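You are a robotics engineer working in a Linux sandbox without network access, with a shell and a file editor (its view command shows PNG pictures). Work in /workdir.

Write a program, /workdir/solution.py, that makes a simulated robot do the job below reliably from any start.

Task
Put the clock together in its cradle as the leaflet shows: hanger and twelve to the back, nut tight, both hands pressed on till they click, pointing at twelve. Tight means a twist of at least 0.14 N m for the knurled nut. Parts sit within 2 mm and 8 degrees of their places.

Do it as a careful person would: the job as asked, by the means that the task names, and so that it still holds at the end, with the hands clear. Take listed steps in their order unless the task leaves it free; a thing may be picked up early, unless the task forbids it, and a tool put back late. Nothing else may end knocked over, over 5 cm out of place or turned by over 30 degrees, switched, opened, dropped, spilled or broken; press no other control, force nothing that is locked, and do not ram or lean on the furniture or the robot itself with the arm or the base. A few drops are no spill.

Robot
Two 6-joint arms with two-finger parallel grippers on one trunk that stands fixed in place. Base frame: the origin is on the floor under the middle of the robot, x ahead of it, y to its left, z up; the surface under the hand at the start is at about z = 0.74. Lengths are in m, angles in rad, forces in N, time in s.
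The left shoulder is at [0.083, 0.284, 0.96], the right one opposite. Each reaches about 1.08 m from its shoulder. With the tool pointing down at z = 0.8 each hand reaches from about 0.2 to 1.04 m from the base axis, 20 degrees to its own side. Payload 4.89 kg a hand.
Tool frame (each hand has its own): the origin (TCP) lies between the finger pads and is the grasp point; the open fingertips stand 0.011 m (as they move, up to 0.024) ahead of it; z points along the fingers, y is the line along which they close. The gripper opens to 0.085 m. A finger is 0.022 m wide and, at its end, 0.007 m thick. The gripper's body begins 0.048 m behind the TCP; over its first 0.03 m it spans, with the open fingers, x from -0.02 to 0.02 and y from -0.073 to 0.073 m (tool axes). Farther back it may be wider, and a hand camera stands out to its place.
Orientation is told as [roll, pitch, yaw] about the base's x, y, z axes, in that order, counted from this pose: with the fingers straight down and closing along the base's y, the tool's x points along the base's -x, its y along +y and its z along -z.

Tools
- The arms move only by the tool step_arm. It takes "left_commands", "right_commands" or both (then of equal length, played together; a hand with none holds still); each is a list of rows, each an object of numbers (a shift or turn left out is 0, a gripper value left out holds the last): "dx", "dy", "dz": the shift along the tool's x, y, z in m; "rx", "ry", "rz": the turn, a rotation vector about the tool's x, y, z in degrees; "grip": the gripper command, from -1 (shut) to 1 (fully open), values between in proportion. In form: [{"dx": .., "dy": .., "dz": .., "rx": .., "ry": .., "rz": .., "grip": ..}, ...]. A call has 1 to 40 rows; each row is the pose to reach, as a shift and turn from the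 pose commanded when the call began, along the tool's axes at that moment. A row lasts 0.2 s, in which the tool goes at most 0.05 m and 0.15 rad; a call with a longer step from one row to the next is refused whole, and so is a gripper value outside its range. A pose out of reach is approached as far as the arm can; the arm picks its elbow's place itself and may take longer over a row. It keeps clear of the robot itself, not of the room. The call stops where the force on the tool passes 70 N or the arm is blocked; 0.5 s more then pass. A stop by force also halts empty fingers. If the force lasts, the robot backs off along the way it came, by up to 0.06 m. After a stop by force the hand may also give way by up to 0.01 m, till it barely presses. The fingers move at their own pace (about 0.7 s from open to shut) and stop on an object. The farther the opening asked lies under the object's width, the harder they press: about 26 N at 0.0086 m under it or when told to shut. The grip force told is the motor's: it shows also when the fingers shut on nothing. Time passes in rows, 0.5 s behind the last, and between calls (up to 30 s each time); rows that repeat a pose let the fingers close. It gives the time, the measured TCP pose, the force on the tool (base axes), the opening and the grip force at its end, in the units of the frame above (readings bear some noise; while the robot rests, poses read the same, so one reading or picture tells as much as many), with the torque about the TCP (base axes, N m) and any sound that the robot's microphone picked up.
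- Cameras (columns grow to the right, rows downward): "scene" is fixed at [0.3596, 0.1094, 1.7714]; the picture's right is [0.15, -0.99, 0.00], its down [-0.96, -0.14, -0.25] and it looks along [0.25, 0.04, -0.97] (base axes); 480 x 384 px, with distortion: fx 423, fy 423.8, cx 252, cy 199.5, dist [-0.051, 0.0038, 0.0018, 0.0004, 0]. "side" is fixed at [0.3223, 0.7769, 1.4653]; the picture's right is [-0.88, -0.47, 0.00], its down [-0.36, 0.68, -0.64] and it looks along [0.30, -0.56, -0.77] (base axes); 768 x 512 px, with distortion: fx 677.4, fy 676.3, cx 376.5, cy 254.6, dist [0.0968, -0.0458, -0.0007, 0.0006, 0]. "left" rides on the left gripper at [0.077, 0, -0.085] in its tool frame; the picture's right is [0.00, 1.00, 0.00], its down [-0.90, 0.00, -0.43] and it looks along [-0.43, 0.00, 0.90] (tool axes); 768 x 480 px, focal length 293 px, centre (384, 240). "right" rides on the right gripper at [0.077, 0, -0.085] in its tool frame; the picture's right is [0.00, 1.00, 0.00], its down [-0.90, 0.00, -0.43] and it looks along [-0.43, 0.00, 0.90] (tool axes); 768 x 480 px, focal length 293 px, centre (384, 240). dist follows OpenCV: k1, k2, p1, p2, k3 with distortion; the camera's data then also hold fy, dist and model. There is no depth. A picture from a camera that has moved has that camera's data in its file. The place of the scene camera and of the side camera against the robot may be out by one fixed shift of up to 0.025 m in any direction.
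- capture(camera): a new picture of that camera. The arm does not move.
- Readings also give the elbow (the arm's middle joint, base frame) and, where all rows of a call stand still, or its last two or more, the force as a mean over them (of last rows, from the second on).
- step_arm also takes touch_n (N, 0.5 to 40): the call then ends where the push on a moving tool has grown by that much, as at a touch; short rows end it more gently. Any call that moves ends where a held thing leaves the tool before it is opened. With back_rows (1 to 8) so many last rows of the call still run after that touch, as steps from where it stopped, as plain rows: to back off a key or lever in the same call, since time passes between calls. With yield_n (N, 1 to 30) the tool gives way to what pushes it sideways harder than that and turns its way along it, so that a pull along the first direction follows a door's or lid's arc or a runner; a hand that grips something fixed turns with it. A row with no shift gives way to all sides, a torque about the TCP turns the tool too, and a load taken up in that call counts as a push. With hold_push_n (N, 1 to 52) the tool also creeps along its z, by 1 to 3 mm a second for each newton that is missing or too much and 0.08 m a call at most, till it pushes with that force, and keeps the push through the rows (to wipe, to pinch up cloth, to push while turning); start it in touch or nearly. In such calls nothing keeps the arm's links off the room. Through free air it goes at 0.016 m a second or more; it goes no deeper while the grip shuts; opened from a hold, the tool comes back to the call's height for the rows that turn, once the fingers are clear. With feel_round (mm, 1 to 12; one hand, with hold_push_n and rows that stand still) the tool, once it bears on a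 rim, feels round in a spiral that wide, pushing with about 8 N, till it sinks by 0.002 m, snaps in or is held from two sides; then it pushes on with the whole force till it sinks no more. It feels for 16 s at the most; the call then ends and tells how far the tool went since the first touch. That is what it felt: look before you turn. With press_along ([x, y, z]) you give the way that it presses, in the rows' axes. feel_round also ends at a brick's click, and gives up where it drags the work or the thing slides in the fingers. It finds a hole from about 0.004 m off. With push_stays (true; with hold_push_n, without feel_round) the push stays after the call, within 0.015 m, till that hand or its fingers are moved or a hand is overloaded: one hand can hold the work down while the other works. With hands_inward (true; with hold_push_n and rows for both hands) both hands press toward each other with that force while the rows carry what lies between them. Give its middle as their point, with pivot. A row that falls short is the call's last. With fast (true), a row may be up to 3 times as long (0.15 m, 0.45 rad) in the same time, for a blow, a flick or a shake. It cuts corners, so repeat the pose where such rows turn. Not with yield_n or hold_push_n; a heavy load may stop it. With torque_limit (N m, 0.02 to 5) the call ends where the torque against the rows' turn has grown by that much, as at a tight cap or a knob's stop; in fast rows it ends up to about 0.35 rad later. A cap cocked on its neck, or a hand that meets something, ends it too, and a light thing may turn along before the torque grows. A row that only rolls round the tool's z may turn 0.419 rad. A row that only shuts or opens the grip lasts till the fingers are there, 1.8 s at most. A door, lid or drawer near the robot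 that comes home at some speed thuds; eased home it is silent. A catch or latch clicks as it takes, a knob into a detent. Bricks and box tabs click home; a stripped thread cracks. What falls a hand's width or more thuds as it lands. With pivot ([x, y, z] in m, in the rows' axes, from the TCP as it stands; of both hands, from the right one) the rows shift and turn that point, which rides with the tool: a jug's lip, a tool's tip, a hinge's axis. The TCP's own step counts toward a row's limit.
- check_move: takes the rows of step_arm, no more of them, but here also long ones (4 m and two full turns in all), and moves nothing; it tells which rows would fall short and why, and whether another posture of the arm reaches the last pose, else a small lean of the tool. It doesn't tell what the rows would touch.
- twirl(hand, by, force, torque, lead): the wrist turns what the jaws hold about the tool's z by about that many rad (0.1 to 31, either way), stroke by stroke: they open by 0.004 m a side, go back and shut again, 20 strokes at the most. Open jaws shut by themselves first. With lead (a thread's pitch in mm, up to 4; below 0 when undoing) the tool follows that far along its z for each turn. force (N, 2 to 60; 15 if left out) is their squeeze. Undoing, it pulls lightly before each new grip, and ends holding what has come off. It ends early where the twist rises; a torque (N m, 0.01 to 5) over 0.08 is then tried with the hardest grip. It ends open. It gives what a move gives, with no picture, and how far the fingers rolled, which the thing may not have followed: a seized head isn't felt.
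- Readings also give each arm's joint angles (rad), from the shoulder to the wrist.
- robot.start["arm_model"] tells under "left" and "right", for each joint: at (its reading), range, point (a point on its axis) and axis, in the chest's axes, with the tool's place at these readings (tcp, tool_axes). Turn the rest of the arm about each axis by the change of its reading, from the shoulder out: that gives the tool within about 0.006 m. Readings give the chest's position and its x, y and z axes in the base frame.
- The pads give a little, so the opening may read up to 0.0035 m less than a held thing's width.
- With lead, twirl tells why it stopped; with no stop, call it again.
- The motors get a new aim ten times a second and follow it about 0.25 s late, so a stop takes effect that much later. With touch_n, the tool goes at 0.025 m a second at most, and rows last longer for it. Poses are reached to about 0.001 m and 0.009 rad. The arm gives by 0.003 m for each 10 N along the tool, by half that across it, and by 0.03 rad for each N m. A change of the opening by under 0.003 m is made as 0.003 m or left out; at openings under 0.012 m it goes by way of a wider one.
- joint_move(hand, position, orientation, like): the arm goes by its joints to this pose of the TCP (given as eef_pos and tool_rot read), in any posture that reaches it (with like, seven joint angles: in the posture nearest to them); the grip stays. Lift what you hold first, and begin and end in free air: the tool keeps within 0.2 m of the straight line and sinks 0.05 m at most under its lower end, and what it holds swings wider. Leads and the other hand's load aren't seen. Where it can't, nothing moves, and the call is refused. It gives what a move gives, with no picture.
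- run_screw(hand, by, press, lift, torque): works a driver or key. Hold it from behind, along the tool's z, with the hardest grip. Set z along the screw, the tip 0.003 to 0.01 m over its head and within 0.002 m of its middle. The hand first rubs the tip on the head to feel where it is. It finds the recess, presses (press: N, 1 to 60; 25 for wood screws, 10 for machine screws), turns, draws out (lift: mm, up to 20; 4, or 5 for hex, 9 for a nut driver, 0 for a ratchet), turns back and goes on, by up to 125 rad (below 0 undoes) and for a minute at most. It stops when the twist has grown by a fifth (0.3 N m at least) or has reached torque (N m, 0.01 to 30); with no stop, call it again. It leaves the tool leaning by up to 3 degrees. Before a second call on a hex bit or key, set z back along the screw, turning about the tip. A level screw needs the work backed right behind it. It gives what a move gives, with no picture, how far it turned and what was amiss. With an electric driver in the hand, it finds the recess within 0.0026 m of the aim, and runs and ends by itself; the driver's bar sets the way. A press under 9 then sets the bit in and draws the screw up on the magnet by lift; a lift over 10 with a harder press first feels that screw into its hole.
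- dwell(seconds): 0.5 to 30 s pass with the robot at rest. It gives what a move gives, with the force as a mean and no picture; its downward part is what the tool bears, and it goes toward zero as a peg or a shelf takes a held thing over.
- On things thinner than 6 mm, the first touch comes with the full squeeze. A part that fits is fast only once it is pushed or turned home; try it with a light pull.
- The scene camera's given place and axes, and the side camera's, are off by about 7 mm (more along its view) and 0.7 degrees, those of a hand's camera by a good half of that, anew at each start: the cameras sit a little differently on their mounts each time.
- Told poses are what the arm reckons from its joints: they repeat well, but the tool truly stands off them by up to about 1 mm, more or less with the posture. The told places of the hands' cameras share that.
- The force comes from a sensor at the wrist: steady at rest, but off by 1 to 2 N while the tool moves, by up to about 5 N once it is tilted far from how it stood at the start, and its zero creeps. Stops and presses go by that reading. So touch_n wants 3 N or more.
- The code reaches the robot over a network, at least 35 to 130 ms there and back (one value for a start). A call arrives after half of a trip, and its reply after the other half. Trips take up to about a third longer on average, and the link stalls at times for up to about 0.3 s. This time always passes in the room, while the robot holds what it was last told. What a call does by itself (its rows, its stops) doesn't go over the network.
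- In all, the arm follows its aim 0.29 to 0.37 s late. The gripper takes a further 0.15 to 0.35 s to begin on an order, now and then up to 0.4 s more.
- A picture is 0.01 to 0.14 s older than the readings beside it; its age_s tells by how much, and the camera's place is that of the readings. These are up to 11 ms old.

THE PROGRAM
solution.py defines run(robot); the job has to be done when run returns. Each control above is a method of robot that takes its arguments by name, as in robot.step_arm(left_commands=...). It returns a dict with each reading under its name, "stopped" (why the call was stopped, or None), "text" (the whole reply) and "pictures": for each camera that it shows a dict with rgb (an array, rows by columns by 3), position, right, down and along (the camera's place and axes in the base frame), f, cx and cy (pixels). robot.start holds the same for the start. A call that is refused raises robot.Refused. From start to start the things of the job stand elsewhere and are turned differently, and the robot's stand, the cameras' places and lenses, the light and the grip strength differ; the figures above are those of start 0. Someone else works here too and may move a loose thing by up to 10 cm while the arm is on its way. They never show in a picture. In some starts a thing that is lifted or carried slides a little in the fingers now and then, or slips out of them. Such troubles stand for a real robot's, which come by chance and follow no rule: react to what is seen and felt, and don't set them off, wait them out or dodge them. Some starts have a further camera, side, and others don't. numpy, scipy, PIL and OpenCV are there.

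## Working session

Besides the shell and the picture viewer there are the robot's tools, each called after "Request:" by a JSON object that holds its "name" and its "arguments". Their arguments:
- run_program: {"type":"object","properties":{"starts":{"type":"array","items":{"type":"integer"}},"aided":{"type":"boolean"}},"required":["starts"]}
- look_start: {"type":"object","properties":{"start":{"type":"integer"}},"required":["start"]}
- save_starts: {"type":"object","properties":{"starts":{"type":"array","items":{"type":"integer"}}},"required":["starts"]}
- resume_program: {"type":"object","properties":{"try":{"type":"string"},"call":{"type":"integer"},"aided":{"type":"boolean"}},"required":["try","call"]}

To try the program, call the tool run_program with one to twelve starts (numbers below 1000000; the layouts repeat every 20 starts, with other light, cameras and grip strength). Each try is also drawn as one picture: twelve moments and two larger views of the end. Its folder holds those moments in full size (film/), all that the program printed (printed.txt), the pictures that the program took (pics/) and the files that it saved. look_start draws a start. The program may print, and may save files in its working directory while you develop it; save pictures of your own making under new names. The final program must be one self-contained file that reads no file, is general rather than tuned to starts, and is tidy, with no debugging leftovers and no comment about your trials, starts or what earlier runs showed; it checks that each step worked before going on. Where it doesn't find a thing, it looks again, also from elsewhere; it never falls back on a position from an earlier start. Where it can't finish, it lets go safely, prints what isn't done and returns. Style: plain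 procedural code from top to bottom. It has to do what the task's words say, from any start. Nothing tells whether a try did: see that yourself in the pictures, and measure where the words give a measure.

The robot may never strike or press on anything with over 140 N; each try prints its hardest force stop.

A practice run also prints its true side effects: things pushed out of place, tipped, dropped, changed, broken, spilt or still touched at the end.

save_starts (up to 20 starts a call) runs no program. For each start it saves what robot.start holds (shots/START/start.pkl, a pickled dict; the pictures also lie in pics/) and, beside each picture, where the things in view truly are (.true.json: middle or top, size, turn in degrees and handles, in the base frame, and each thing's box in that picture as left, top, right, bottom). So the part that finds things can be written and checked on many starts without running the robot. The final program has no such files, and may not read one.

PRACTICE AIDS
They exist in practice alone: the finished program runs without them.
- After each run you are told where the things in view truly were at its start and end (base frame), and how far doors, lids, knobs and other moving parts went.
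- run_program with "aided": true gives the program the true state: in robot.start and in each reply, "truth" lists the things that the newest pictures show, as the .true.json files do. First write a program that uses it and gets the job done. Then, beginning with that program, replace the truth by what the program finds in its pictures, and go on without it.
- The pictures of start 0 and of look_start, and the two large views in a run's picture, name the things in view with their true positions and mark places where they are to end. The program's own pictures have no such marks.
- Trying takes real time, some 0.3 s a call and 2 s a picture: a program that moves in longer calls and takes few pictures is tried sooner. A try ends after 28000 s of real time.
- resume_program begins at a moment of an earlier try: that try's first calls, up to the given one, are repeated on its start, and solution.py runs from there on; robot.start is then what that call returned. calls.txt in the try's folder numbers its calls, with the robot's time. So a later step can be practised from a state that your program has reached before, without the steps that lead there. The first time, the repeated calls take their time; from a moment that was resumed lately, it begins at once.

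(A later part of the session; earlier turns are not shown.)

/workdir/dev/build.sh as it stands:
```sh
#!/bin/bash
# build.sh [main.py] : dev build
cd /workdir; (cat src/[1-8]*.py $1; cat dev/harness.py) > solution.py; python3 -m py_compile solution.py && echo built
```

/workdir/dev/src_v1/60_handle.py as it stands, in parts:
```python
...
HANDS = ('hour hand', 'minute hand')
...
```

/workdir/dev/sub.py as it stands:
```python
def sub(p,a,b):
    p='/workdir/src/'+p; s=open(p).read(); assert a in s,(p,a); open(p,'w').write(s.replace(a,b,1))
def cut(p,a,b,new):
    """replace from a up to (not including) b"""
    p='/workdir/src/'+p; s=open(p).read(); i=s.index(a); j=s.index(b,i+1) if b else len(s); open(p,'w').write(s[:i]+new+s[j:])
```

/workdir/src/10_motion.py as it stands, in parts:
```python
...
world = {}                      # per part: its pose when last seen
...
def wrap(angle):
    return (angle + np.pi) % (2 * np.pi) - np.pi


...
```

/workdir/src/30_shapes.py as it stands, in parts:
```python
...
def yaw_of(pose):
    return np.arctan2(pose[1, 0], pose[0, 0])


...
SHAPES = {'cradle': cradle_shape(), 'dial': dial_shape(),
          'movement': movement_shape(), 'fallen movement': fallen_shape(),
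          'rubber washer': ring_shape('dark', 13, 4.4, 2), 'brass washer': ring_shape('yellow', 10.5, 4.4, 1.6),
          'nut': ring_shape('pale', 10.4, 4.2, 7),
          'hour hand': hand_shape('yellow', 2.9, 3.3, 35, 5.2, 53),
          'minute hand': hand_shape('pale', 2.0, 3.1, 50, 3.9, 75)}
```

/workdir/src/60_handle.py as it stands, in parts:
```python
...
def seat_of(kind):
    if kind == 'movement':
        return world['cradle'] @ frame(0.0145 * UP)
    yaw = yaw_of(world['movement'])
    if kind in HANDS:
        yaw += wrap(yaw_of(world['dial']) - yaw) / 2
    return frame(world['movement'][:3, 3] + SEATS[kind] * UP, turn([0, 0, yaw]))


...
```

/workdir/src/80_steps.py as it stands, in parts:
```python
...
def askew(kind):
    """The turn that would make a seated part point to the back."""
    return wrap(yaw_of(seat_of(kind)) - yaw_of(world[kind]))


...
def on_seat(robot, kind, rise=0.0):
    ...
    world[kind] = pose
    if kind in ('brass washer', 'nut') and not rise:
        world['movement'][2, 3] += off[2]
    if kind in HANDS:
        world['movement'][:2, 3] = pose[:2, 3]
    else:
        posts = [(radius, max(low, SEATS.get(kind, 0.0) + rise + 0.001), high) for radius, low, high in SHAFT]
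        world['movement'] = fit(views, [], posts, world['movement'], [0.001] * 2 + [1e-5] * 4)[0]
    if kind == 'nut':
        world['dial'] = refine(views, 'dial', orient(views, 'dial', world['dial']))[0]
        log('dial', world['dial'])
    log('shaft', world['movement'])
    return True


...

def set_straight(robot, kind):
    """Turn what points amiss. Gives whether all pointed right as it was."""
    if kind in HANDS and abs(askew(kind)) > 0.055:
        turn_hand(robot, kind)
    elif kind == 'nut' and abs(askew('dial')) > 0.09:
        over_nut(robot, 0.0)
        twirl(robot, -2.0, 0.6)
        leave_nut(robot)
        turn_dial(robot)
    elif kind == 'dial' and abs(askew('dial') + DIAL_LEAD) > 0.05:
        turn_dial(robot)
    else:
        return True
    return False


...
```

Request:
{"name": "run_program", "arguments": {"starts": [1304,1305,1306,1307,1308,1309,1310,1311,1312,1313,1314,1315]}}

```text
start 1304: the program ran to its end; ended at 811 s after 354 calls; force stops 0; side effects: none; picture: runs/068_start1304/film.png
truly, at the start (base frame, m): clock movement middle [0.761, 0.035, 0.763], turned 16.0 degrees; rubber washer middle [0.571, -0.209, 0.756], turned -69.0 degrees; poured clock face middle [0.618, 0.271, 0.818], turned -77.0 degrees; brass washer middle [0.59, -0.261, 0.756], turned -69.0 degrees; knurled nut middle [0.655, -0.451, 0.744], turned -143.0 degrees; hour hand middle [0.681, -0.194, 0.758], turned -69.0 degrees; minute hand middle [0.713, -0.246, 0.758], turned -69.0 degrees; clock parts board middle [0.654, -0.236, 0.747], turned -69.0 degrees; dial rest middle [0.618, 0.271, 0.777], turned -105.0 degrees
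truly, at the end (base frame, m): clock movement middle [0.696, -0.03, 0.825], turned -88.0 degrees; rubber washer middle [0.685, -0.03, 0.819], turned -84.0 degrees; poured clock face middle [0.685, -0.03, 0.823], turned -89.0 degrees; brass washer middle [0.686, -0.03, 0.827], turned -102.0 degrees; knurled nut middle [0.685, -0.03, 0.831], turned -173.0 degrees; hour hand middle [0.704, -0.031, 0.839], turned -93.0 degrees; minute hand middle [0.715, -0.031, 0.846], turned -91.0 degrees
The hour hand did not sit right.
The clock is put together.

start 1305: the program ran to its end; ended at 773 s after 332 calls; force stops 0; side effects: none; picture: runs/068_start1305/film.png
truly, at the start (base frame, m): clock movement middle [0.643, -0.146, 0.763], turned -83.0 degrees; rubber washer middle [0.736, -0.243, 0.756], turned -111.0 degrees; poured clock face middle [0.683, 0.277, 0.818], turned -35.0 degrees; brass washer middle [0.717, -0.294, 0.756], turned -111.0 degrees; knurled nut middle [0.627, -0.447, 0.744], turned 2.0 degrees; hour hand middle [0.829, -0.305, 0.758], turned -111.0 degrees; minute hand middle [0.818, -0.365, 0.758], turned -111.0 degrees; dial rest middle [0.683, 0.277, 0.777], turned -63.0 degrees; clock parts board middle [0.78, -0.319, 0.747], turned -111.0 degrees
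truly, at the end (base frame, m): clock movement middle [0.747, -0.03, 0.825], turned -90.0 degrees; rubber washer middle [0.735, -0.03, 0.819], turned -113.0 degrees; poured clock face middle [0.736, -0.03, 0.823], turned -89.0 degrees; brass washer middle [0.735, -0.03, 0.827], turned -141.0 degrees; knurled nut middle [0.736, -0.03, 0.831], turned -33.0 degrees; hour hand middle [0.754, -0.029, 0.839], turned -88.0 degrees; minute hand middle [0.765, -0.03, 0.846], turned -90.0 degrees
The clock is put together.

start 1306: the program ran to its end; ended at 820 s after 364 calls; force stops 0; side effects: none; picture: runs/068_start1306/film.png
truly, at the start (base frame, m): clock movement middle [0.442, -0.104, 0.763], turned -172.0 degrees; rubber washer middle [0.658, -0.287, 0.756], turned -87.0 degrees; poured clock face middle [0.487, 0.212, 0.818], turned -77.0 degrees; brass washer middle [0.661, -0.342, 0.756], turned -87.0 degrees; knurled nut middle [0.707, -0.367, 0.752], turned 94.0 degrees; hour hand middle [0.768, -0.307, 0.758], turned -87.0 degrees; minute hand middle [0.782, -0.366, 0.758], turned -87.0 degrees; leaflet middle [0.802, 0.056, 0.873], turned -84.0 degrees; clock parts board middle [0.729, -0.339, 0.747], turned -87.0 degrees; dial rest middle [0.487, 0.212, 0.777], turned -105.0 degrees
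truly, at the end (base frame, m): clock movement middle [0.596, 0.02, 0.825], turned -92.0 degrees; rubber washer middle [0.585, 0.02, 0.819], turned -139.0 degrees; poured clock face middle [0.586, 0.02, 0.823], turned -93.0 degrees; brass washer middle [0.585, 0.02, 0.827], turned -113.0 degrees; knurled nut middle [0.585, 0.02, 0.831], turned 60.0 degrees; hour hand middle [0.604, 0.02, 0.839], turned -91.0 degrees; minute hand middle [0.615, 0.018, 0.846], turned -93.0 degrees
With the movement: the movement has slipped out.
The clock is put together.

start 1307: the program ran to its end; ended at 828 s after 357 calls; force stops 0; side effects: none; picture: runs/068_start1307/film.png
truly, at the start (base frame, m): clock movement middle [0.607, 0.099, 0.763], turned 30.0 degrees; rubber washer middle [0.508, -0.24, 0.756], turned -92.0 degrees; poured clock face middle [0.577, 0.266, 0.818], turned -28.0 degrees; brass washer middle [0.506, -0.295, 0.756], turned -92.0 degrees; knurled nut middle [0.714, -0.336, 0.744], turned -38.0 degrees; hour hand middle [0.616, -0.269, 0.758], turned -92.0 degrees; minute hand middle [0.624, -0.33, 0.758], turned -92.0 degrees; dial rest middle [0.577, 0.266, 0.777], turned -56.0 degrees; clock parts board middle [0.574, -0.298, 0.747], turned -92.0 degrees; leaflet middle [0.896, 0.1, 0.873], turned -85.0 degrees
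truly, at the end (base frame, m): clock movement middle [0.696, 0.02, 0.825], turned -88.0 degrees; rubber washer middle [0.684, 0.02, 0.819], turned -117.0 degrees; poured clock face middle [0.685, 0.02, 0.823], turned -87.0 degrees; brass washer middle [0.685, 0.02, 0.827], turned -116.0 degrees; knurled nut middle [0.685, 0.02, 0.831], turned -69.0 degrees; hour hand middle [0.704, 0.02, 0.839], turned -91.0 degrees; minute hand middle [0.715, 0.019, 0.846], turned -92.0 degrees
The hour hand did not sit right.
The clock is put together.

start 1308: the program ran to its end; ended at 895 s after 399 calls; force stops 0; side effects: none; picture: runs/068_start1308/film.png
truly, at the start (base frame, m): clock movement middle [0.581, 0.056, 0.763], turned 30.0 degrees; rubber washer middle [0.555, -0.121, 0.756], turned -83.0 degrees; poured clock face middle [0.657, 0.432, 0.818], turned -60.0 degrees; brass washer middle [0.562, -0.175, 0.756], turned -83.0 degrees; knurled nut middle [0.751, -0.363, 0.744], turned 112.0 degrees; hour hand middle [0.666, -0.132, 0.758], turned -83.0 degrees; minute hand middle [0.684, -0.19, 0.758], turned -83.0 degrees; dial rest middle [0.657, 0.432, 0.777], turned -88.0 degrees; leaflet middle [0.95, 0.189, 0.873], turned -74.0 degrees; clock parts board middle [0.629, -0.167, 0.747], turned -83.0 degrees
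truly, at the end (base frame, m): clock movement middle [0.697, 0.17, 0.825], turned -90.0 degrees; rubber washer middle [0.685, 0.171, 0.819], turned -119.0 degrees; poured clock face middle [0.686, 0.171, 0.823], turned -92.0 degrees; brass washer middle [0.686, 0.17, 0.827], turned -122.0 degrees; knurled nut middle [0.686, 0.17, 0.831], turned 76.0 degrees; hour hand middle [0.704, 0.17, 0.839], turned -89.0 degrees; minute hand middle [0.715, 0.168, 0.846], turned -94.0 degrees; dial rest middle [0.657, 0.432, 0.777], turned -88.0 degrees
With the minute hand: the minute hand does not go down to its seat.
The clock is put together.

start 1309: the program ran to its end; ended at 778 s after 339 calls; force stops 0; side effects: none; picture: runs/068_start1309/film.png
truly, at the start (base frame, m): clock movement middle [0.598, -0.171, 0.763], turned -150.0 degrees; rubber washer middle [0.517, -0.369, 0.756], turned -72.0 degrees; poured clock face middle [0.555, 0.225, 0.818], turned -36.0 degrees; brass washer middle [0.534, -0.421, 0.756], turned -72.0 degrees; knurled nut middle [0.637, -0.484, 0.748], turned 105.0 degrees; hour hand middle [0.628, -0.359, 0.758], turned -72.0 degrees; minute hand middle [0.657, -0.413, 0.758], turned -72.0 degrees; dial rest middle [0.555, 0.225, 0.777], turned -64.0 degrees; clock parts board middle [0.598, -0.4, 0.747], turned -72.0 degrees; leaflet middle [0.87, 0.066, 0.873], turned -80.0 degrees
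truly, at the end (base frame, m): clock movement middle [0.646, -0.03, 0.825], turned -89.0 degrees; rubber washer middle [0.635, -0.03, 0.819], turned -82.0 degrees; poured clock face middle [0.636, -0.03, 0.823], turned -89.0 degrees; brass washer middle [0.636, -0.03, 0.827], turned -88.0 degrees; knurled nut middle [0.635, -0.03, 0.831], turned 163.0 degrees; hour hand middle [0.654, -0.03, 0.839], turned -90.0 degrees; minute hand middle [0.665, -0.03, 0.846], turned -90.0 degrees; clock parts board middle [0.599, -0.4, 0.747], turned -72.0 degrees
The clock is put together.

start 1310: the program ran to its end; ended at 834 s after 388 calls; force stops 0; side effects: none; picture: runs/068_start1310/film.png
truly, at the start (base frame, m): clock movement middle [0.722, -0.145, 0.763], turned 135.0 degrees; rubber washer middle [0.503, -0.319, 0.756], turned -90.0 degrees; poured clock face middle [0.641, 0.192, 0.818], turned -59.0 degrees; brass washer middle [0.503, -0.374, 0.756], turned -90.0 degrees; knurled nut middle [0.711, -0.55, 0.744], turned -9.0 degrees; hour hand middle [0.611, -0.345, 0.758], turned -90.0 degrees; minute hand middle [0.622, -0.405, 0.758], turned -90.0 degrees; dial rest middle [0.641, 0.192, 0.777], turned -87.0 degrees; clock parts board middle [0.571, -0.374, 0.747], turned -90.0 degrees; leaflet middle [0.957, -0.073, 0.873], turned -94.0 degrees
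truly, at the end (base frame, m): clock movement middle [0.696, -0.03, 0.825], turned -88.0 degrees; rubber washer middle [0.685, -0.03, 0.819], turned -100.0 degrees; poured clock face middle [0.684, -0.03, 0.823], turned -87.0 degrees; brass washer middle [0.684, -0.03, 0.827], turned -104.0 degrees; knurled nut middle [0.685, -0.03, 0.831], turned -30.0 degrees; hour hand middle [0.703, -0.03, 0.839], turned -89.0 degrees; minute hand middle [0.714, -0.03, 0.845], turned -91.0 degrees; clock parts board middle [0.571, -0.375, 0.747], turned -90.0 degrees
With the hour hand: the right arm stopped: stopped in row 6 (right hand): the held thing left the tool; the commanded pose is now the measured one.
The minute hand did not sit right.
The clock is put together.

start 1311: the program ran to its end; ended at 948 s after 421 calls; force stops 0; side effects: none; picture: runs/068_start1311/film.png
truly, at the start (base frame, m): clock movement middle [0.801, 0.066, 0.763], turned 6.0 degrees; rubber washer middle [0.777, -0.1, 0.756], turned -96.0 degrees; poured clock face middle [0.662, 0.362, 0.818], turned -89.0 degrees; brass washer middle [0.771, -0.154, 0.756], turned -96.0 degrees; knurled nut middle [0.628, -0.28, 0.744], turned 147.0 degrees; hour hand middle [0.882, -0.136, 0.758], turned -96.0 degrees; minute hand middle [0.887, -0.197, 0.758], turned -96.0 degrees; dial rest middle [0.662, 0.362, 0.777], turned -117.0 degrees; clock parts board middle [0.839, -0.162, 0.747], turned -96.0 degrees
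truly, at the end (base frame, m): clock movement middle [0.746, 0.169, 0.825], turned -92.0 degrees; rubber washer middle [0.735, 0.17, 0.819], turned 150.0 degrees; poured clock face middle [0.735, 0.171, 0.823], turned -90.0 degrees; brass washer middle [0.735, 0.17, 0.827], turned -137.0 degrees; knurled nut middle [0.735, 0.17, 0.831], turned 103.0 degrees; hour hand middle [0.753, 0.17, 0.839], turned -89.0 degrees; minute hand middle [0.765, 0.17, 0.846], turned -90.0 degrees
The hour hand did not sit right.
The clock is put together.

start 1312: the program ran to its end; ended at 741 s after 334 calls; force stops 0; side effects: none; picture: runs/068_start1312/film.png
truly, at the start (base frame, m): clock movement middle [0.575, 0.113, 0.763], turned 31.0 degrees; rubber washer middle [0.503, -0.13, 0.756], turned -82.0 degrees; poured clock face middle [0.604, 0.343, 0.818], turned -89.0 degrees; brass washer middle [0.511, -0.184, 0.756], turned -82.0 degrees; knurled nut middle [0.611, -0.322, 0.744], turned 140.0 degrees; hour hand middle [0.614, -0.14, 0.758], turned -82.0 degrees; minute hand middle [0.633, -0.198, 0.758], turned -82.0 degrees; dial rest middle [0.604, 0.343, 0.777], turned -117.0 degrees; clock parts board middle [0.578, -0.175, 0.747], turned -82.0 degrees; leaflet middle [0.918, 0.037, 0.873], turned -93.0 degrees
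truly, at the end (base frame, m): clock movement middle [0.696, 0.12, 0.825], turned -89.0 degrees; rubber washer middle [0.686, 0.12, 0.819], turned -121.0 degrees; poured clock face middle [0.686, 0.121, 0.823], turned -89.0 degrees; brass washer middle [0.685, 0.12, 0.827], turned -119.0 degrees; knurled nut middle [0.685, 0.12, 0.831], turned 99.0 degrees; hour hand middle [0.704, 0.12, 0.839], turned -90.0 degrees; minute hand middle [0.715, 0.121, 0.846], turned -89.0 degrees
The clock is put together.

start 1313: the program ran to its end; ended at 762 s after 336 calls; force stops 0; side effects: none; picture: runs/068_start1313/film.png
truly, at the start (base frame, m): clock movement middle [0.831, -0.236, 0.763], turned 60.0 degrees; rubber washer middle [0.547, -0.22, 0.756], turned -86.0 degrees; poured clock face middle [0.756, 0.149, 0.818], turned -75.0 degrees; brass washer middle [0.551, -0.275, 0.756], turned -86.0 degrees; knurled nut middle [0.621, -0.443, 0.744], turned -113.0 degrees; hour hand middle [0.657, -0.237, 0.758], turned -86.0 degrees; minute hand middle [0.672, -0.296, 0.758], turned -86.0 degrees; clock parts board middle [0.619, -0.27, 0.747], turned -86.0 degrees
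truly, at the end (base frame, m): clock movement middle [0.746, -0.03, 0.825], turned -89.0 degrees; rubber washer middle [0.735, -0.03, 0.819], turned -127.0 degrees; poured clock face middle [0.735, -0.03, 0.823], turned -88.0 degrees; brass washer middle [0.735, -0.03, 0.827], turned -105.0 degrees; knurled nut middle [0.735, -0.03, 0.831], turned -149.0 degrees; hour hand middle [0.754, -0.03, 0.839], turned -90.0 degrees; minute hand middle [0.765, -0.029, 0.846], turned -89.0 degrees
The clock is put together.

start 1314: the program ran to its end; ended at 748 s after 337 calls; force stops 0; side effects: none; picture: runs/068_start1314/film.png
truly, at the start (base frame, m): clock movement middle [0.853, -0.009, 0.763], turned -58.0 degrees; rubber washer middle [0.644, -0.165, 0.756], turned -96.0 degrees; poured clock face middle [0.732, 0.29, 0.818], turned -92.0 degrees; brass washer middle [0.638, -0.22, 0.756], turned -96.0 degrees; knurled nut middle [0.711, -0.388, 0.744], turned -8.0 degrees; hour hand middle [0.749, -0.202, 0.758], turned -96.0 degrees; minute hand middle [0.754, -0.262, 0.758], turned -96.0 degrees; dial rest middle [0.732, 0.29, 0.777], turned -120.0 degrees; clock parts board middle [0.706, -0.227, 0.747], turned -96.0 degrees
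truly, at the end (base frame, m): clock movement middle [0.796, 0.07, 0.825], turned -92.0 degrees; rubber washer middle [0.786, 0.07, 0.819], turned -126.0 degrees; poured clock face middle [0.785, 0.07, 0.823], turned -92.0 degrees; brass washer middle [0.785, 0.07, 0.827], turned -128.0 degrees; knurled nut middle [0.785, 0.07, 0.831], turned -40.0 degrees; hour hand middle [0.804, 0.07, 0.839], turned -91.0 degrees; minute hand middle [0.815, 0.069, 0.846], turned -91.0 degrees
The clock is put together.

start 1315: the program ran to its end; ended at 788 s after 347 calls; force stops 0; side effects: none; picture: runs/068_start1315/film.png
truly, at the start (base frame, m): clock movement middle [0.743, 0.03, 0.763], turned -95.0 degrees; rubber washer middle [0.557, -0.087, 0.756], turned -101.0 degrees; poured clock face middle [0.606, 0.312, 0.818], turned -41.0 degrees; brass washer middle [0.547, -0.141, 0.756], turned -101.0 degrees; knurled nut middle [0.622, -0.355, 0.744], turned 87.0 degrees; hour hand middle [0.659, -0.133, 0.758], turned -101.0 degrees; minute hand middle [0.658, -0.194, 0.758], turned -101.0 degrees; dial rest middle [0.606, 0.312, 0.777], turned -69.0 degrees; clock parts board middle [0.613, -0.154, 0.747], turned -101.0 degrees
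truly, at the end (base frame, m): clock movement middle [0.696, 0.12, 0.825], turned -89.0 degrees; rubber washer middle [0.685, 0.12, 0.819], turned -135.0 degrees; poured clock face middle [0.686, 0.121, 0.823], turned -90.0 degrees; brass washer middle [0.685, 0.12, 0.827], turned -140.0 degrees; knurled nut middle [0.686, 0.12, 0.831], turned 104.0 degrees; hour hand middle [0.704, 0.12, 0.839], turned -91.0 degrees; minute hand middle [0.715, 0.12, 0.846], turned -90.0 degrees
The clock is put together.
```

```bash
cd /workdir && rm -rf runs/068_start*/pics; cat > dev/e.py <<'E'
from sub import *
sub('80_steps.py', "    if kind == 'nut':\n        world['dial'] = refine", "    if kind in ('nut', *HANDS):\n        world['dial'] = refine")
sub('60_handle.py', "yaw += wrap(yaw_of(world['dial']) - yaw) / 2", "yaw += 0.7 * wrap(yaw_of(world['dial']) - yaw)")
sub('80_steps.py', '''def set_straight(robot, kind):
    """Turn what points amiss. Gives whether all pointed right as it was."""
    if kind in HANDS and abs(askew(kind)) > 0.055:
''', '''def set_straight(robot, kind, slack):
    """Turn what points amiss: a hand if its tip is off by more than slack. Gives whether all pointed right."""
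    if kind in HANDS and abs(askew(kind)) * SHAPES[kind]['length'] > slack:
''')
sub('80_steps.py', "set_straight(robot, kind):\n                return", "set_straight(robot, kind, 0.003 + 0.0002 * attempt):\n                return")
E
python3 dev/e.py; dev/build.sh
```

```text
built
```

Request:
{"name": "run_program", "arguments": {"starts": [1311,212,1308,1304,1307,303]}}

```text
start 1311: the program ran to its end; ended at 1216 s after 614 calls; force stops 0; side effects: none; picture: runs/069_start1311/film.png
truly, at the start (base frame, m): clock movement middle [0.801, 0.066, 0.763], turned 6.0 degrees; rubber washer middle [0.777, -0.1, 0.756], turned -96.0 degrees; poured clock face middle [0.662, 0.362, 0.818], turned -89.0 degrees; brass washer middle [0.771, -0.154, 0.756], turned -96.0 degrees; knurled nut middle [0.628, -0.28, 0.744], turned 147.0 degrees; hour hand middle [0.882, -0.136, 0.758], turned -96.0 degrees; minute hand middle [0.887, -0.197, 0.758], turned -96.0 degrees; dial rest middle [0.662, 0.362, 0.777], turned -117.0 degrees; clock parts board middle [0.839, -0.162, 0.747], turned -96.0 degrees
truly, at the end (base frame, m): clock movement middle [0.744, 0.178, 0.825], turned -47.0 degrees; rubber washer middle [0.735, 0.171, 0.819], turned -93.0 degrees; poured clock face middle [0.736, 0.171, 0.823], turned -46.0 degrees; brass washer middle [0.735, 0.171, 0.827], turned -99.0 degrees; knurled nut middle [0.736, 0.171, 0.831], turned 135.0 degrees; hour hand middle [0.749, 0.184, 0.838], turned -47.0 degrees; minute hand middle [0.762, 0.185, 0.846], turned -62.0 degrees
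[104] With the movement: the left arm stopped: stopped in row 4 (left hand): the held thing left the tool; the commanded pose is now the measured one.
[377] The hour hand did not sit right.
[398] The hour hand did not sit right.
[419] The hour hand did not sit right.
[440] The hour hand did not sit right.
[508] The minute hand did not sit right.
[556] The minute hand did not sit right.
[577] The minute hand did not sit right.
[598] The minute hand did not sit right.
[612] The clock is put together.

start 212: the program ran to its end; ended at 775 s after 332 calls; force stops 0; side effects: none; picture: runs/069_start212/film.png
truly, at the start (base frame, m): clock movement middle [0.575, 0.113, 0.763], turned 31.0 degrees; rubber washer middle [0.503, -0.13, 0.756], turned -82.0 degrees; poured clock face middle [0.604, 0.343, 0.818], turned -89.0 degrees; brass washer middle [0.511, -0.184, 0.756], turned -82.0 degrees; knurled nut middle [0.611, -0.322, 0.744], turned 140.0 degrees; hour hand middle [0.614, -0.14, 0.758], turned -82.0 degrees; minute hand middle [0.633, -0.198, 0.758], turned -82.0 degrees; dial rest middle [0.604, 0.343, 0.777], turned -117.0 degrees; clock parts board middle [0.578, -0.175, 0.747], turned -82.0 degrees
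truly, at the end (base frame, m): clock movement middle [0.696, 0.12, 0.825], turned -92.0 degrees; rubber washer middle [0.686, 0.12, 0.819], turned -125.0 degrees; poured clock face middle [0.685, 0.12, 0.823], turned -92.0 degrees; brass washer middle [0.685, 0.12, 0.827], turned -123.0 degrees; knurled nut middle [0.685, 0.12, 0.831], turned 99.0 degrees; hour hand middle [0.704, 0.12, 0.839], turned -91.0 degrees; minute hand middle [0.715, 0.119, 0.846], turned -92.0 degrees
[330] The clock is put together.

start 1308: the program ran to its end; ended at 996 s after 464 calls; force stops 0; side effects: none; picture: runs/069_start1308/film.png
truly, at the start (base frame, m): clock movement middle [0.581, 0.056, 0.763], turned 30.0 degrees; rubber washer middle [0.555, -0.121, 0.756], turned -83.0 degrees; poured clock face middle [0.657, 0.432, 0.818], turned -60.0 degrees; brass washer middle [0.562, -0.175, 0.756], turned -83.0 degrees; knurled nut middle [0.751, -0.363, 0.744], turned 112.0 degrees; hour hand middle [0.666, -0.132, 0.758], turned -83.0 degrees; minute hand middle [0.684, -0.19, 0.758], turned -83.0 degrees; dial rest middle [0.657, 0.432, 0.777], turned -88.0 degrees; leaflet middle [0.95, 0.189, 0.873], turned -74.0 degrees; clock parts board middle [0.629, -0.167, 0.747], turned -83.0 degrees
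truly, at the end (base frame, m): clock movement middle [0.696, 0.17, 0.825], turned -89.0 degrees; rubber washer middle [0.685, 0.17, 0.819], turned -112.0 degrees; poured clock face middle [0.685, 0.17, 0.823], turned -83.0 degrees; brass washer middle [0.685, 0.17, 0.827], turned -116.0 degrees; knurled nut middle [0.685, 0.17, 0.831], turned -21.0 degrees; hour hand middle [0.704, 0.172, 0.839], turned -85.0 degrees; minute hand middle [0.715, 0.171, 0.846], turned -87.0 degrees; dial rest middle [0.657, 0.432, 0.777], turned -88.0 degrees
[85] With the movement: a pose is out of the right arm's reach.
[258] With the nut: the right arm stopped: stopped in row 8 (right hand): the held thing left the tool; the commanded pose is now the measured one.
[350] The nut did not sit right.
[447] The minute hand did not sit right.
[461] The clock is put together.

start 1304: the program ran to its end; ended at 800 s after 343 calls; force stops 0; side effects: none; picture: runs/069_start1304/film.png
truly, at the start (base frame, m): clock movement middle [0.761, 0.035, 0.763], turned 16.0 degrees; rubber washer middle [0.571, -0.209, 0.756], turned -69.0 degrees; poured clock face middle [0.618, 0.271, 0.818], turned -77.0 degrees; brass washer middle [0.59, -0.261, 0.756], turned -69.0 degrees; knurled nut middle [0.655, -0.451, 0.744], turned -143.0 degrees; hour hand middle [0.681, -0.194, 0.758], turned -69.0 degrees; minute hand middle [0.713, -0.246, 0.758], turned -69.0 degrees; clock parts board middle [0.654, -0.236, 0.747], turned -69.0 degrees; dial rest middle [0.618, 0.271, 0.777], turned -105.0 degrees
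truly, at the end (base frame, m): clock movement middle [0.696, -0.03, 0.825], turned -89.0 degrees; rubber washer middle [0.685, -0.03, 0.819], turned -95.0 degrees; poured clock face middle [0.686, -0.03, 0.823], turned -90.0 degrees; brass washer middle [0.686, -0.03, 0.827], turned -101.0 degrees; knurled nut middle [0.685, -0.03, 0.831], turned -86.0 degrees; hour hand middle [0.704, -0.03, 0.839], turned -90.0 degrees; minute hand middle [0.715, -0.029, 0.846], turned -89.0 degrees
[341] The clock is put together.

start 1307: the program ran to its end; ended at 806 s after 340 calls; force stops 0; side effects: none; picture: runs/069_start1307/film.png
truly, at the start (base frame, m): clock movement middle [0.607, 0.099, 0.763], turned 30.0 degrees; rubber washer middle [0.508, -0.24, 0.756], turned -92.0 degrees; poured clock face middle [0.577, 0.266, 0.818], turned -28.0 degrees; brass washer middle [0.506, -0.295, 0.756], turned -92.0 degrees; knurled nut middle [0.714, -0.336, 0.744], turned -38.0 degrees; hour hand middle [0.616, -0.269, 0.758], turned -92.0 degrees; minute hand middle [0.624, -0.33, 0.758], turned -92.0 degrees; dial rest middle [0.577, 0.266, 0.777], turned -56.0 degrees; clock parts board middle [0.574, -0.298, 0.747], turned -92.0 degrees; leaflet middle [0.896, 0.1, 0.873], turned -85.0 degrees
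truly, at the end (base frame, m): clock movement middle [0.696, 0.02, 0.825], turned -91.0 degrees; rubber washer middle [0.686, 0.02, 0.819], turned -123.0 degrees; poured clock face middle [0.686, 0.02, 0.823], turned -90.0 degrees; brass washer middle [0.686, 0.02, 0.827], turned -123.0 degrees; knurled nut middle [0.685, 0.02, 0.831], turned -73.0 degrees; hour hand middle [0.704, 0.02, 0.839], turned -90.0 degrees; minute hand middle [0.715, 0.019, 0.846], turned -91.0 degrees
[338] The clock is put together.

start 303: the program ran to its end; ended at 853 s after 395 calls; force stops 0; side effects: none; picture: runs/069_start303/film.png
truly, at the start (base frame, m): clock movement middle [0.697, -0.079, 0.763], turned 176.0 degrees; rubber washer middle [0.699, -0.209, 0.756], turned -90.0 degrees; poured clock face middle [0.694, 0.279, 0.818], turned -91.0 degrees; brass washer middle [0.699, -0.264, 0.756], turned -90.0 degrees; knurled nut middle [0.637, -0.281, 0.744], turned -119.0 degrees; hour hand middle [0.808, -0.234, 0.758], turned -90.0 degrees; minute hand middle [0.818, -0.294, 0.758], turned -90.0 degrees; dial rest middle [0.694, 0.279, 0.777], turned -119.0 degrees; clock parts board middle [0.767, -0.264, 0.747], turned -90.0 degrees
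truly, at the end (base frame, m): clock movement middle [0.746, 0.07, 0.825], turned -88.0 degrees; rubber washer middle [0.736, 0.07, 0.819], turned -119.0 degrees; poured clock face middle [0.734, 0.07, 0.823], turned -88.0 degrees; brass washer middle [0.735, 0.07, 0.827], turned -118.0 degrees; knurled nut middle [0.735, 0.07, 0.831], turned -154.0 degrees; hour hand middle [0.753, 0.071, 0.839], turned -87.0 degrees; minute hand middle [0.764, 0.07, 0.845], turned -89.0 degrees
[358] The minute hand did not sit right.
[379] The minute hand did not sit right.
[393] The clock is put together.
```

```bash
cd /workdir && grep -E "checkpoint|on seat|\] dial|PRINT|twirl [0-9-]|pushed|lowered|heard" runs/069_start1311/log.txt | awk -F'[][]' '$2>=215' | cut -c1-230 | sed -n 1,75p
```

```text
[218] dial seen [735.9 171.1 867.1] yaw 3.7 tilt 0.7 expected [735.9 171.1 867.2] yaw 3.7 tilt 0.3 0.652
[220] dial seen [735.3 170.6 860. ] yaw 4.3 tilt 0.2 expected [735.2 170.5 860.3] yaw 4.3 tilt 0.3 0.691
[222] dial seen [735.3 170.6 860.1] yaw 4.3 tilt 0.2 expected [735.3 170.6 860. ] yaw 4.3 tilt 0.2 0.694
[224] dial seen [735.4 170.6 844. ] yaw 4.3 tilt 0.3 expected [735.5 170.4 843.7] yaw 4.3 tilt 0.2 0.726
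[226] dial seen [735.6 170.1 843.8] yaw 3.8 tilt 0.2 expected [735.6 170.1 843.8] yaw 3.8 tilt 0.2 0.720
[228] dial seen [735.8 170.  826.1] yaw 3.8 tilt 1.3 expected [735.5 170.3 825.3] yaw 3.8 tilt 0.5 0.759
[241] on seat dial [736.  169.3 826.3] yaw 3.9 tilt 0.0 off [ 1.2 -0.6  0.7] support 0.749 colour 0.799
[241] ==== checkpoint brass washer robot t 433.400 real 532.422
[260] lowered [ 0.3 -0.1 -0.  -3.   2.   3.9]
[273] on seat brass washer [735.5 170.3 827.9] yaw -0.4 tilt 0.0 off [0.  0.4 0.7] support 0.716 colour 0.657
[273] ==== checkpoint nut robot t 486.300 real 602.846
[292] lowered [-0.1  0.   0.2  2.   0.  -2.1]
[298] twirl 6.283 0.170 0.172 0.229 None
[300] twirl 6.283 0.170 0.378 0.401 None
[302] twirl 6.283 0.170 -0.126 -0.229 None
[304] twirl 6.283 0.170 -0.401 0.000 None
[306] twirl 6.283 0.170 0.172 0.057 None
[308] twirl 6.283 0.170 0.504 0.401 None
[310] twirl 6.283 0.170 -12.364 -12.376 the twist at the wrist rose to the torque asked for
[312] twirl 1.000 0.240 -57.238 -57.124 None
[321] on seat nut [735.4 169.4 834.9] yaw -0.4 tilt 0.0 off [ 0.2 -0.2  0. ] support 0.681 colour 0.812
[321] dial [735.7 169.2 826.2] yaw -0.9 tilt 0.0
[321] ==== checkpoint hour hand robot t 744.500 real 1203.797
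[356] lowered [-0.3  0.3  0.5 -2.  -3.  -0.4]
[362]     362 step_arm r t820 p[735.2 169.4 866.6] r[ 0.3 -0.4 -0.7] F[-1.7 -2.7 18. ] w3.2 g5 {'hold_push_n': 18.0} | heard: snap
[370] on seat hour hand [735.9 170.3 842.5] yaw 74.6 tilt 3.9 off [0.4 0.9 0.4] support 0.739 colour 0.912
[370] dial [736.1 170.5 826.4] yaw 72.4 tilt 0.0
[377] PRINT The hour hand did not sit right.
[384] on seat hour hand [735.5 170.  842.7] yaw 50.1 tilt 0.0 off [-0.3 -0.3  0.7] support 0.679 colour 0.922
[384] dial [735.7 170.1 826.3] yaw 48.8 tilt 0.0
[391] on seat hour hand [735.5 170.  842.7] yaw 50.1 tilt 0.0 off [ 0.  -0.   0.6] support 0.675 colour 0.917
[391] dial [735.7 170.1 826.3] yaw 48.8 tilt 0.0
[398] PRINT The hour hand did not sit right.
[405] on seat hour hand [735.7 170.  842.7] yaw 34.1 tilt 0.0 off [0.1 0.  0.7] support 0.687 colour 0.949
[405] dial [735.9 169.9 826.2] yaw 32.7 tilt 0.0
[412] on seat hour hand [735.7 170.1 842.7] yaw 34.0 tilt 0.0 off [0.  0.  0.7] support 0.680 colour 0.951
[412] dial [735.9 170.  826.2] yaw 32.7 tilt 0.0
[419] PRINT The hour hand did not sit right.
[426] on seat hour hand [735.6 170.  842.9] yaw 23.0 tilt 0.0 off [-0.  -0.1  0.9] support 0.665 colour 0.934
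[426] dial [735.9 169.8 826.2] yaw 21.6 tilt 0.0
[433] on seat hour hand [735.6 169.9 842.7] yaw 23.0 tilt 0.0 off [-0.  -0.1  0.7] support 0.676 colour 0.936
[433] dial [735.8 169.8 826.2] yaw 21.6 tilt 0.0
[438]     438 step_arm r t926 p[735.6 169.7 862.1] r[-0.1  0.1 29.5] F[ 0.4 -0.4  1.4] w14.1 g24 {'torque_limit': 0.15} | heard: pop
[439]     439 step_arm r t927 p[735.6 169.7 862.1] r[-0.1  0.1 29. ] F[ 0.2 -0.2  0.9] w24.4 g0  | heard: snap
[440] PRINT The hour hand did not sit right.
[447] on seat hour hand [735.3 169.5 842.2] yaw 15.4 tilt 0.0 off [-0.3 -0.4  0.2] support 0.646 colour 0.934
[447] dial [735.6 169.3 826.2] yaw 16.4 tilt 0.0
[454] on seat hour hand [735.3 169.6 842.3] yaw 15.4 tilt 0.0 off [-0.   0.   0.2] support 0.666 colour 0.925
[454] dial [735.6 169.3 826.2] yaw 16.4 tilt 0.0
[454] ==== checkpoint minute hand robot t 945.900 real 1465.750
[491] lowered [-0.1  0.3  4.5  0.   0.  -3.6]
[492] pushed {'yield_n': 1.0} [-0.1  0.2  4.4  0.  -2.  -3.6]
[493] pushed {'feel_round': 2.5} [  2.1   2.4   0.7   4.   -5.  -10.6]
[499]     499 step_arm r t1050 p[734.8 170.4 873.1] r[-0.1 -0.3 11.7] F[-1.   1.2 18.3] w1.7 g4 {'hold_push_n': 18.0} | heard: snap
[508] on seat minute hand [737.9 171.8 849.4] yaw 12.3 tilt 0.0 off [2.6 2.2 0.5] support 0.716 colour 0.919
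[508] PRINT The minute hand did not sit right.
[515] on seat minute hand [737.9 171.9 849.5] yaw 12.3 tilt 0.0 off [2.6 2.3 0.7] support 0.744 colour 0.916
[522] on seat minute hand [737.7 171.9 849.5] yaw 12.3 tilt 0.0 off [ 2.4  2.4 -0.7] support 0.729 colour 0.920
[540] lowered [ 0.2  0.2 -0.1 -2.   0.   3. ]
[549] on seat minute hand [736.2 170.  849.5] yaw 12.0 tilt 0.0 off [0.9 0.4 0.7] support 0.700 colour 0.909
[549] dial [736.8 170.  826.3] yaw 28.1 tilt 0.0
[556] PRINT The minute hand did not sit right.
[563] on seat minute hand [736.1 170.4 849.5] yaw 19.6 tilt 0.0 off [-0.2  0.3  0.7] support 0.719 colour 0.911
[563] dial [736.6 170.5 826.3] yaw 35.6 tilt 0.0
[570] on seat minute hand [735.9 170.6 849.8] yaw 19.5 tilt 0.0 off [-0.2  0.2  1. ] support 0.724 colour 0.915
[570] dial [736.6 170.7 826.3] yaw 35.6 tilt 0.0
[577] PRINT The minute hand did not sit right.
[584] on seat minute hand [736.2 170.6 849.5] yaw 24.7 tilt 0.0 off [0.3 0.  0.6] support 0.719 colour 0.895
[584] dial [736.6 170.7 826.2] yaw 40.7 tilt 0.0
[591] on seat minute hand [736.  170.6 849.7] yaw 24.6 tilt 0.0 off [-0.1  0.1  0.8] support 0.714 colour 0.899
[591] dial [736.5 170.7 826.3] yaw 40.7 tilt 0.0
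[598] PRINT The minute hand did not sit right.
[605] on seat minute hand [736.  170.7 849.3] yaw 27.9 tilt 0.0 off [-0.1  0.   0.5] support 0.726 colour 0.889
[605] dial [736.3 170.8 826.3] yaw 44.0 tilt 0.0
[612] on seat minute hand [735.9 170.7 849.5] yaw 27.9 tilt 0.0 off [-0.1  0.   0.7] support 0.705 colour 0.893
```

View /workdir/runs/069_start1311/film.png

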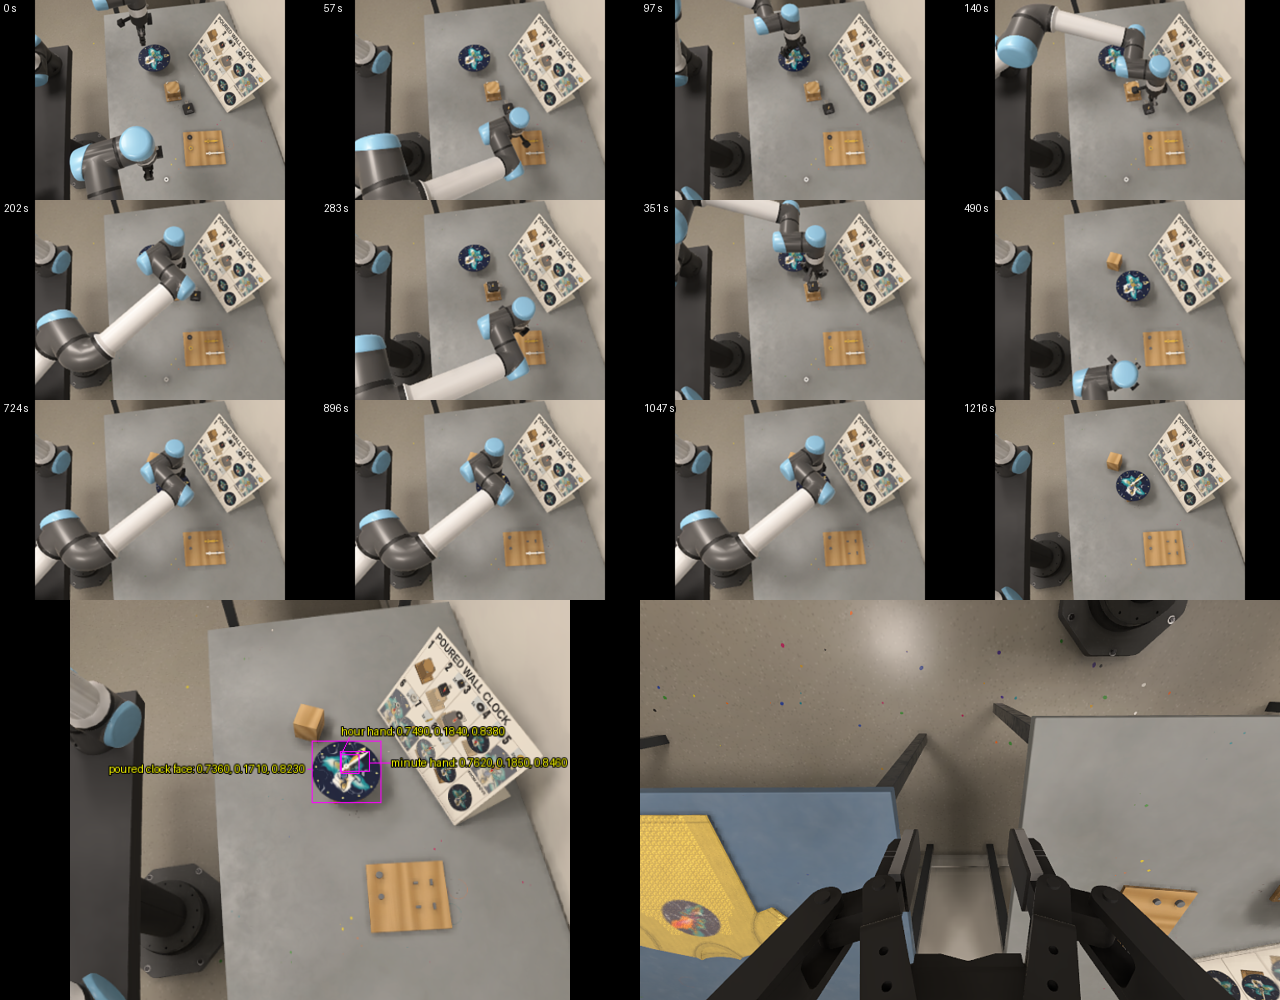

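```bash
cd /workdir && awk '$1>=321 && $1<=371' runs/069_start1311/trace.txt | cut -c1-200; grep -E "^\[(32[2-9]|3[3-6][0-9])\]" runs/069_start1311/log.txt | grep -v "heard" | cut -c1-200
```

```text
322 step_arm r t749 p[ 509.3 -249.8 1049.4] r[ 0.1 -0.1 22.8] F[ 0.9 -0.2  0.4] w50.0 g0  | 
324 step_arm r t752 p[ 510.3 -500.3 1050. ] r[ 0.1 -0.1 22.8] F[0.4 0.3 1.4] w50.0 g0  | 
326 step_arm r t755 p[ 669.8 -499.5 1049.5] r[ 0.1 -0.1 22.8] F[ 0.1 -0.3  0.8] w50.0 g0  | 
328 step_arm r t758 p[ 669.4 -250.1 1049.6] r[ 0.1 -0.1 22.8] F[ 0.3 -0.4  1.1] w50.0 g0  | 
330 step_arm r t761 p[ 669.     0.3 1049.2] r[-0.2  0.  23.2] F[ 0.4 -0.2  0.7] w50.0 g0  | 
332 step_arm r t764 p[ 609.4  219.9 1049.3] r[-0.2  0.  23.2] F[ 0.4 -0.5  0.6] w50.0 g0  | 
334 step_arm r t766 p[ 469.5  250.1 1050.7] r[-0.1  0.2 22.8] F[ 0.8 -0.8  1. ] w50.0 g0  | 
336 step_arm r t769 p[ 510.    -0.1 1049.3] r[ 0.   0.2 22.8] F[1.1 0.1 0.9] w50.0 g0  | 
338 step_arm r t780 p[ 868.2 -134.3  884.2] r[ 0.1  0.1 57.4] F[-0.1 -0.8  1.1] w50.0 g0  | 
340 step_arm r t784 p[ 868.3 -134.4  885.2] r[  0.    0.2 -57.1] F[ 0.7 -0.8  0.4] w50.0 g0  | 
342 step_arm r t786 p[ 868.3 -134.4  885.2] r[  0.    0.2 -57.5] F[ 0.8 -0.8  1. ] w27.9 g0  | 
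343 step_arm r t789 p[ 863.7 -134.6  896.3] r[0.3 0.  8. ] F[0.9 0.6 1.2] w27.9 g0  | 
344 step_arm r t794 p[ 863.5 -134.9  800.8] r[0.3 0.  8. ] F[ 0.  -0.4  1. ] w27.9 g0 {'touch_n': 4.0} | 
346 step_arm r t796 p[ 863.8 -134.8  779.3] r[0.3 0.  8. ] F[ 0.9 -0.6  1.5] w27.9 g0 {'touch_n': 4.0} | 
348 step_arm r t798 p[ 863.8 -134.7  779.2] r[-0.1  0.1  8. ] F[ 0.6 -0.3  1.4] w14.1 g24  | 
349 step_arm r t800 p[ 863.8 -134.7  804.5] r[-0.1  0.1  8. ] F[ 0.4 -0.7 -0.7] w14.1 g24  | 
351 step_arm r t802 p[715.2 -19.5 804. ] r[-0.1 -0.1  8. ] F[ 0.  -0.3  0.6] w14.1 g24  | 
353 step_arm r t806 p[735.2 169.7 883.5] r[-0.1 -0.2 14. ] F[ 0.3 -0.8  0.9] w14.1 g24  | 
355 step_arm r t807 p[735.3 169.6 877.2] r[-0.1 -0.2 13.5] F[ 0.1 -0.8  1.2] w14.1 g23  | 
356 step_arm r t809 p[735.3 169.7 861.5] r[-0.1 -0.2 13.5] F[ 1.5 -0.8  1.6] w14.1 g24 {'touch_n': 4.0} | stopped in row 6 (right hand): the force on the tool changed by as much as was asked; the comm
357 step_arm r t810 p[735.2 169.7 861.5] r[-0.1 -0.2 13.5] F[ 1.3 -0.8  0.8] w27.3 g0  | 
358 step_arm r t812 p[735.1 169.9 906.2] r[-0.1 -0.2 13.5] F[-0.1 -0.7  0. ] w27.3 g0  | 
359 step_arm r t814 p[735.1 169.9 906.2] r[-0.1 -0.2 13.5] F[ 0.1 -0.9  0.2] w8.8 g0  | 
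360 step_arm r t815 p[735.4 169.8 881.4] r[-0.1 -0.1 -0.7] F[ 0.5 -1.1  1.3] w8.8 g0  | 
361 step_arm r t817 p[735.1 169.3 867.9] r[-0.1 -0.1 -0.7] F[0.6 0.  1.6] w8.8 g0 {'touch_n': 4.0} | stopped in row 6 (right hand): the force on the tool changed by as much as was asked; the commanded
362 step_arm r t820 p[735.2 169.4 866.6] r[ 0.3 -0.4 -0.7] F[-1.7 -2.7 18. ] w3.2 g5 {'hold_push_n': 18.0} | heard: snap
363 step_arm r t822 p[735.6 169.2 906.8] r[ 0.2 -0.1 -0.7] F[ 1.2 -0.6 -1.2] w3.2 g5  | 
364 step_arm r t824 p[735.7 169.2 907. ] r[-0.1 -0.1 -0.7] F[ 0.8 -0.3  1.1] w50.4 g0  | 
365 step_arm r t826 p[734.7 168.7 912. ] r[ -0.1  -0.1 -57.2] F[ 0.4 -0.7  0.6] w50.4 g0  | 
367 step_arm r t829 p[734.5 168.7 911.8] r[-0.2 -0.1  0.1] F[ 0.1 -0.4  0.5] w50.4 g0  | 
369 step_arm r t832 p[734.8 168.9 912.3] r[ 0.2  0.1 57.3] F[ 0.6 -0.7  0.5] w50.4 g0  | 
371 step_arm r t834 p[734.8 169.  912.2] r[ 0.2  0.1 57.3] F[ 0.4 -0.6  0.5] w24.4 g0  | 
[341] locate hour hand [ 863.9 -134.8  762.1] yaw -6.2 tilt 0.0
[345] low look [ 863.7 -134.9  761.5] yaw -6.0 tilt 0.0 0.746 yaw 8.166 lean 0.000
[347] at depth [ 0.1  0.1 -0.3  5.   0.  -3.5] 0.707
[349] side 0.729 0.688
[350] in hand hour hand [ 0.2  0.  17.7] was [ 0.1 -0.2 17.7] [ 863.6 -134.7  786.8] yaw -6.4 tilt 1.0 support 0.678 0.688 slide 0.199
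[352] in hand hour hand [ 0.1  0.  17.7] was [ 0.2  0.  17.7] [715.1 -19.5 786.3] yaw -6.7 tilt 1.9 support 0.750 0.781 slide 0.069
[354] in hand hour hand [ 0.1  0.  17.7] was [ 0.1  0.  17.7] [735.2 169.7 865.8] yaw -0.2 tilt 2.7 support 0.757 0.774 slide 0.026
[356] lowered [-0.3  0.3  0.5 -2.  -3.  -0.4]
```

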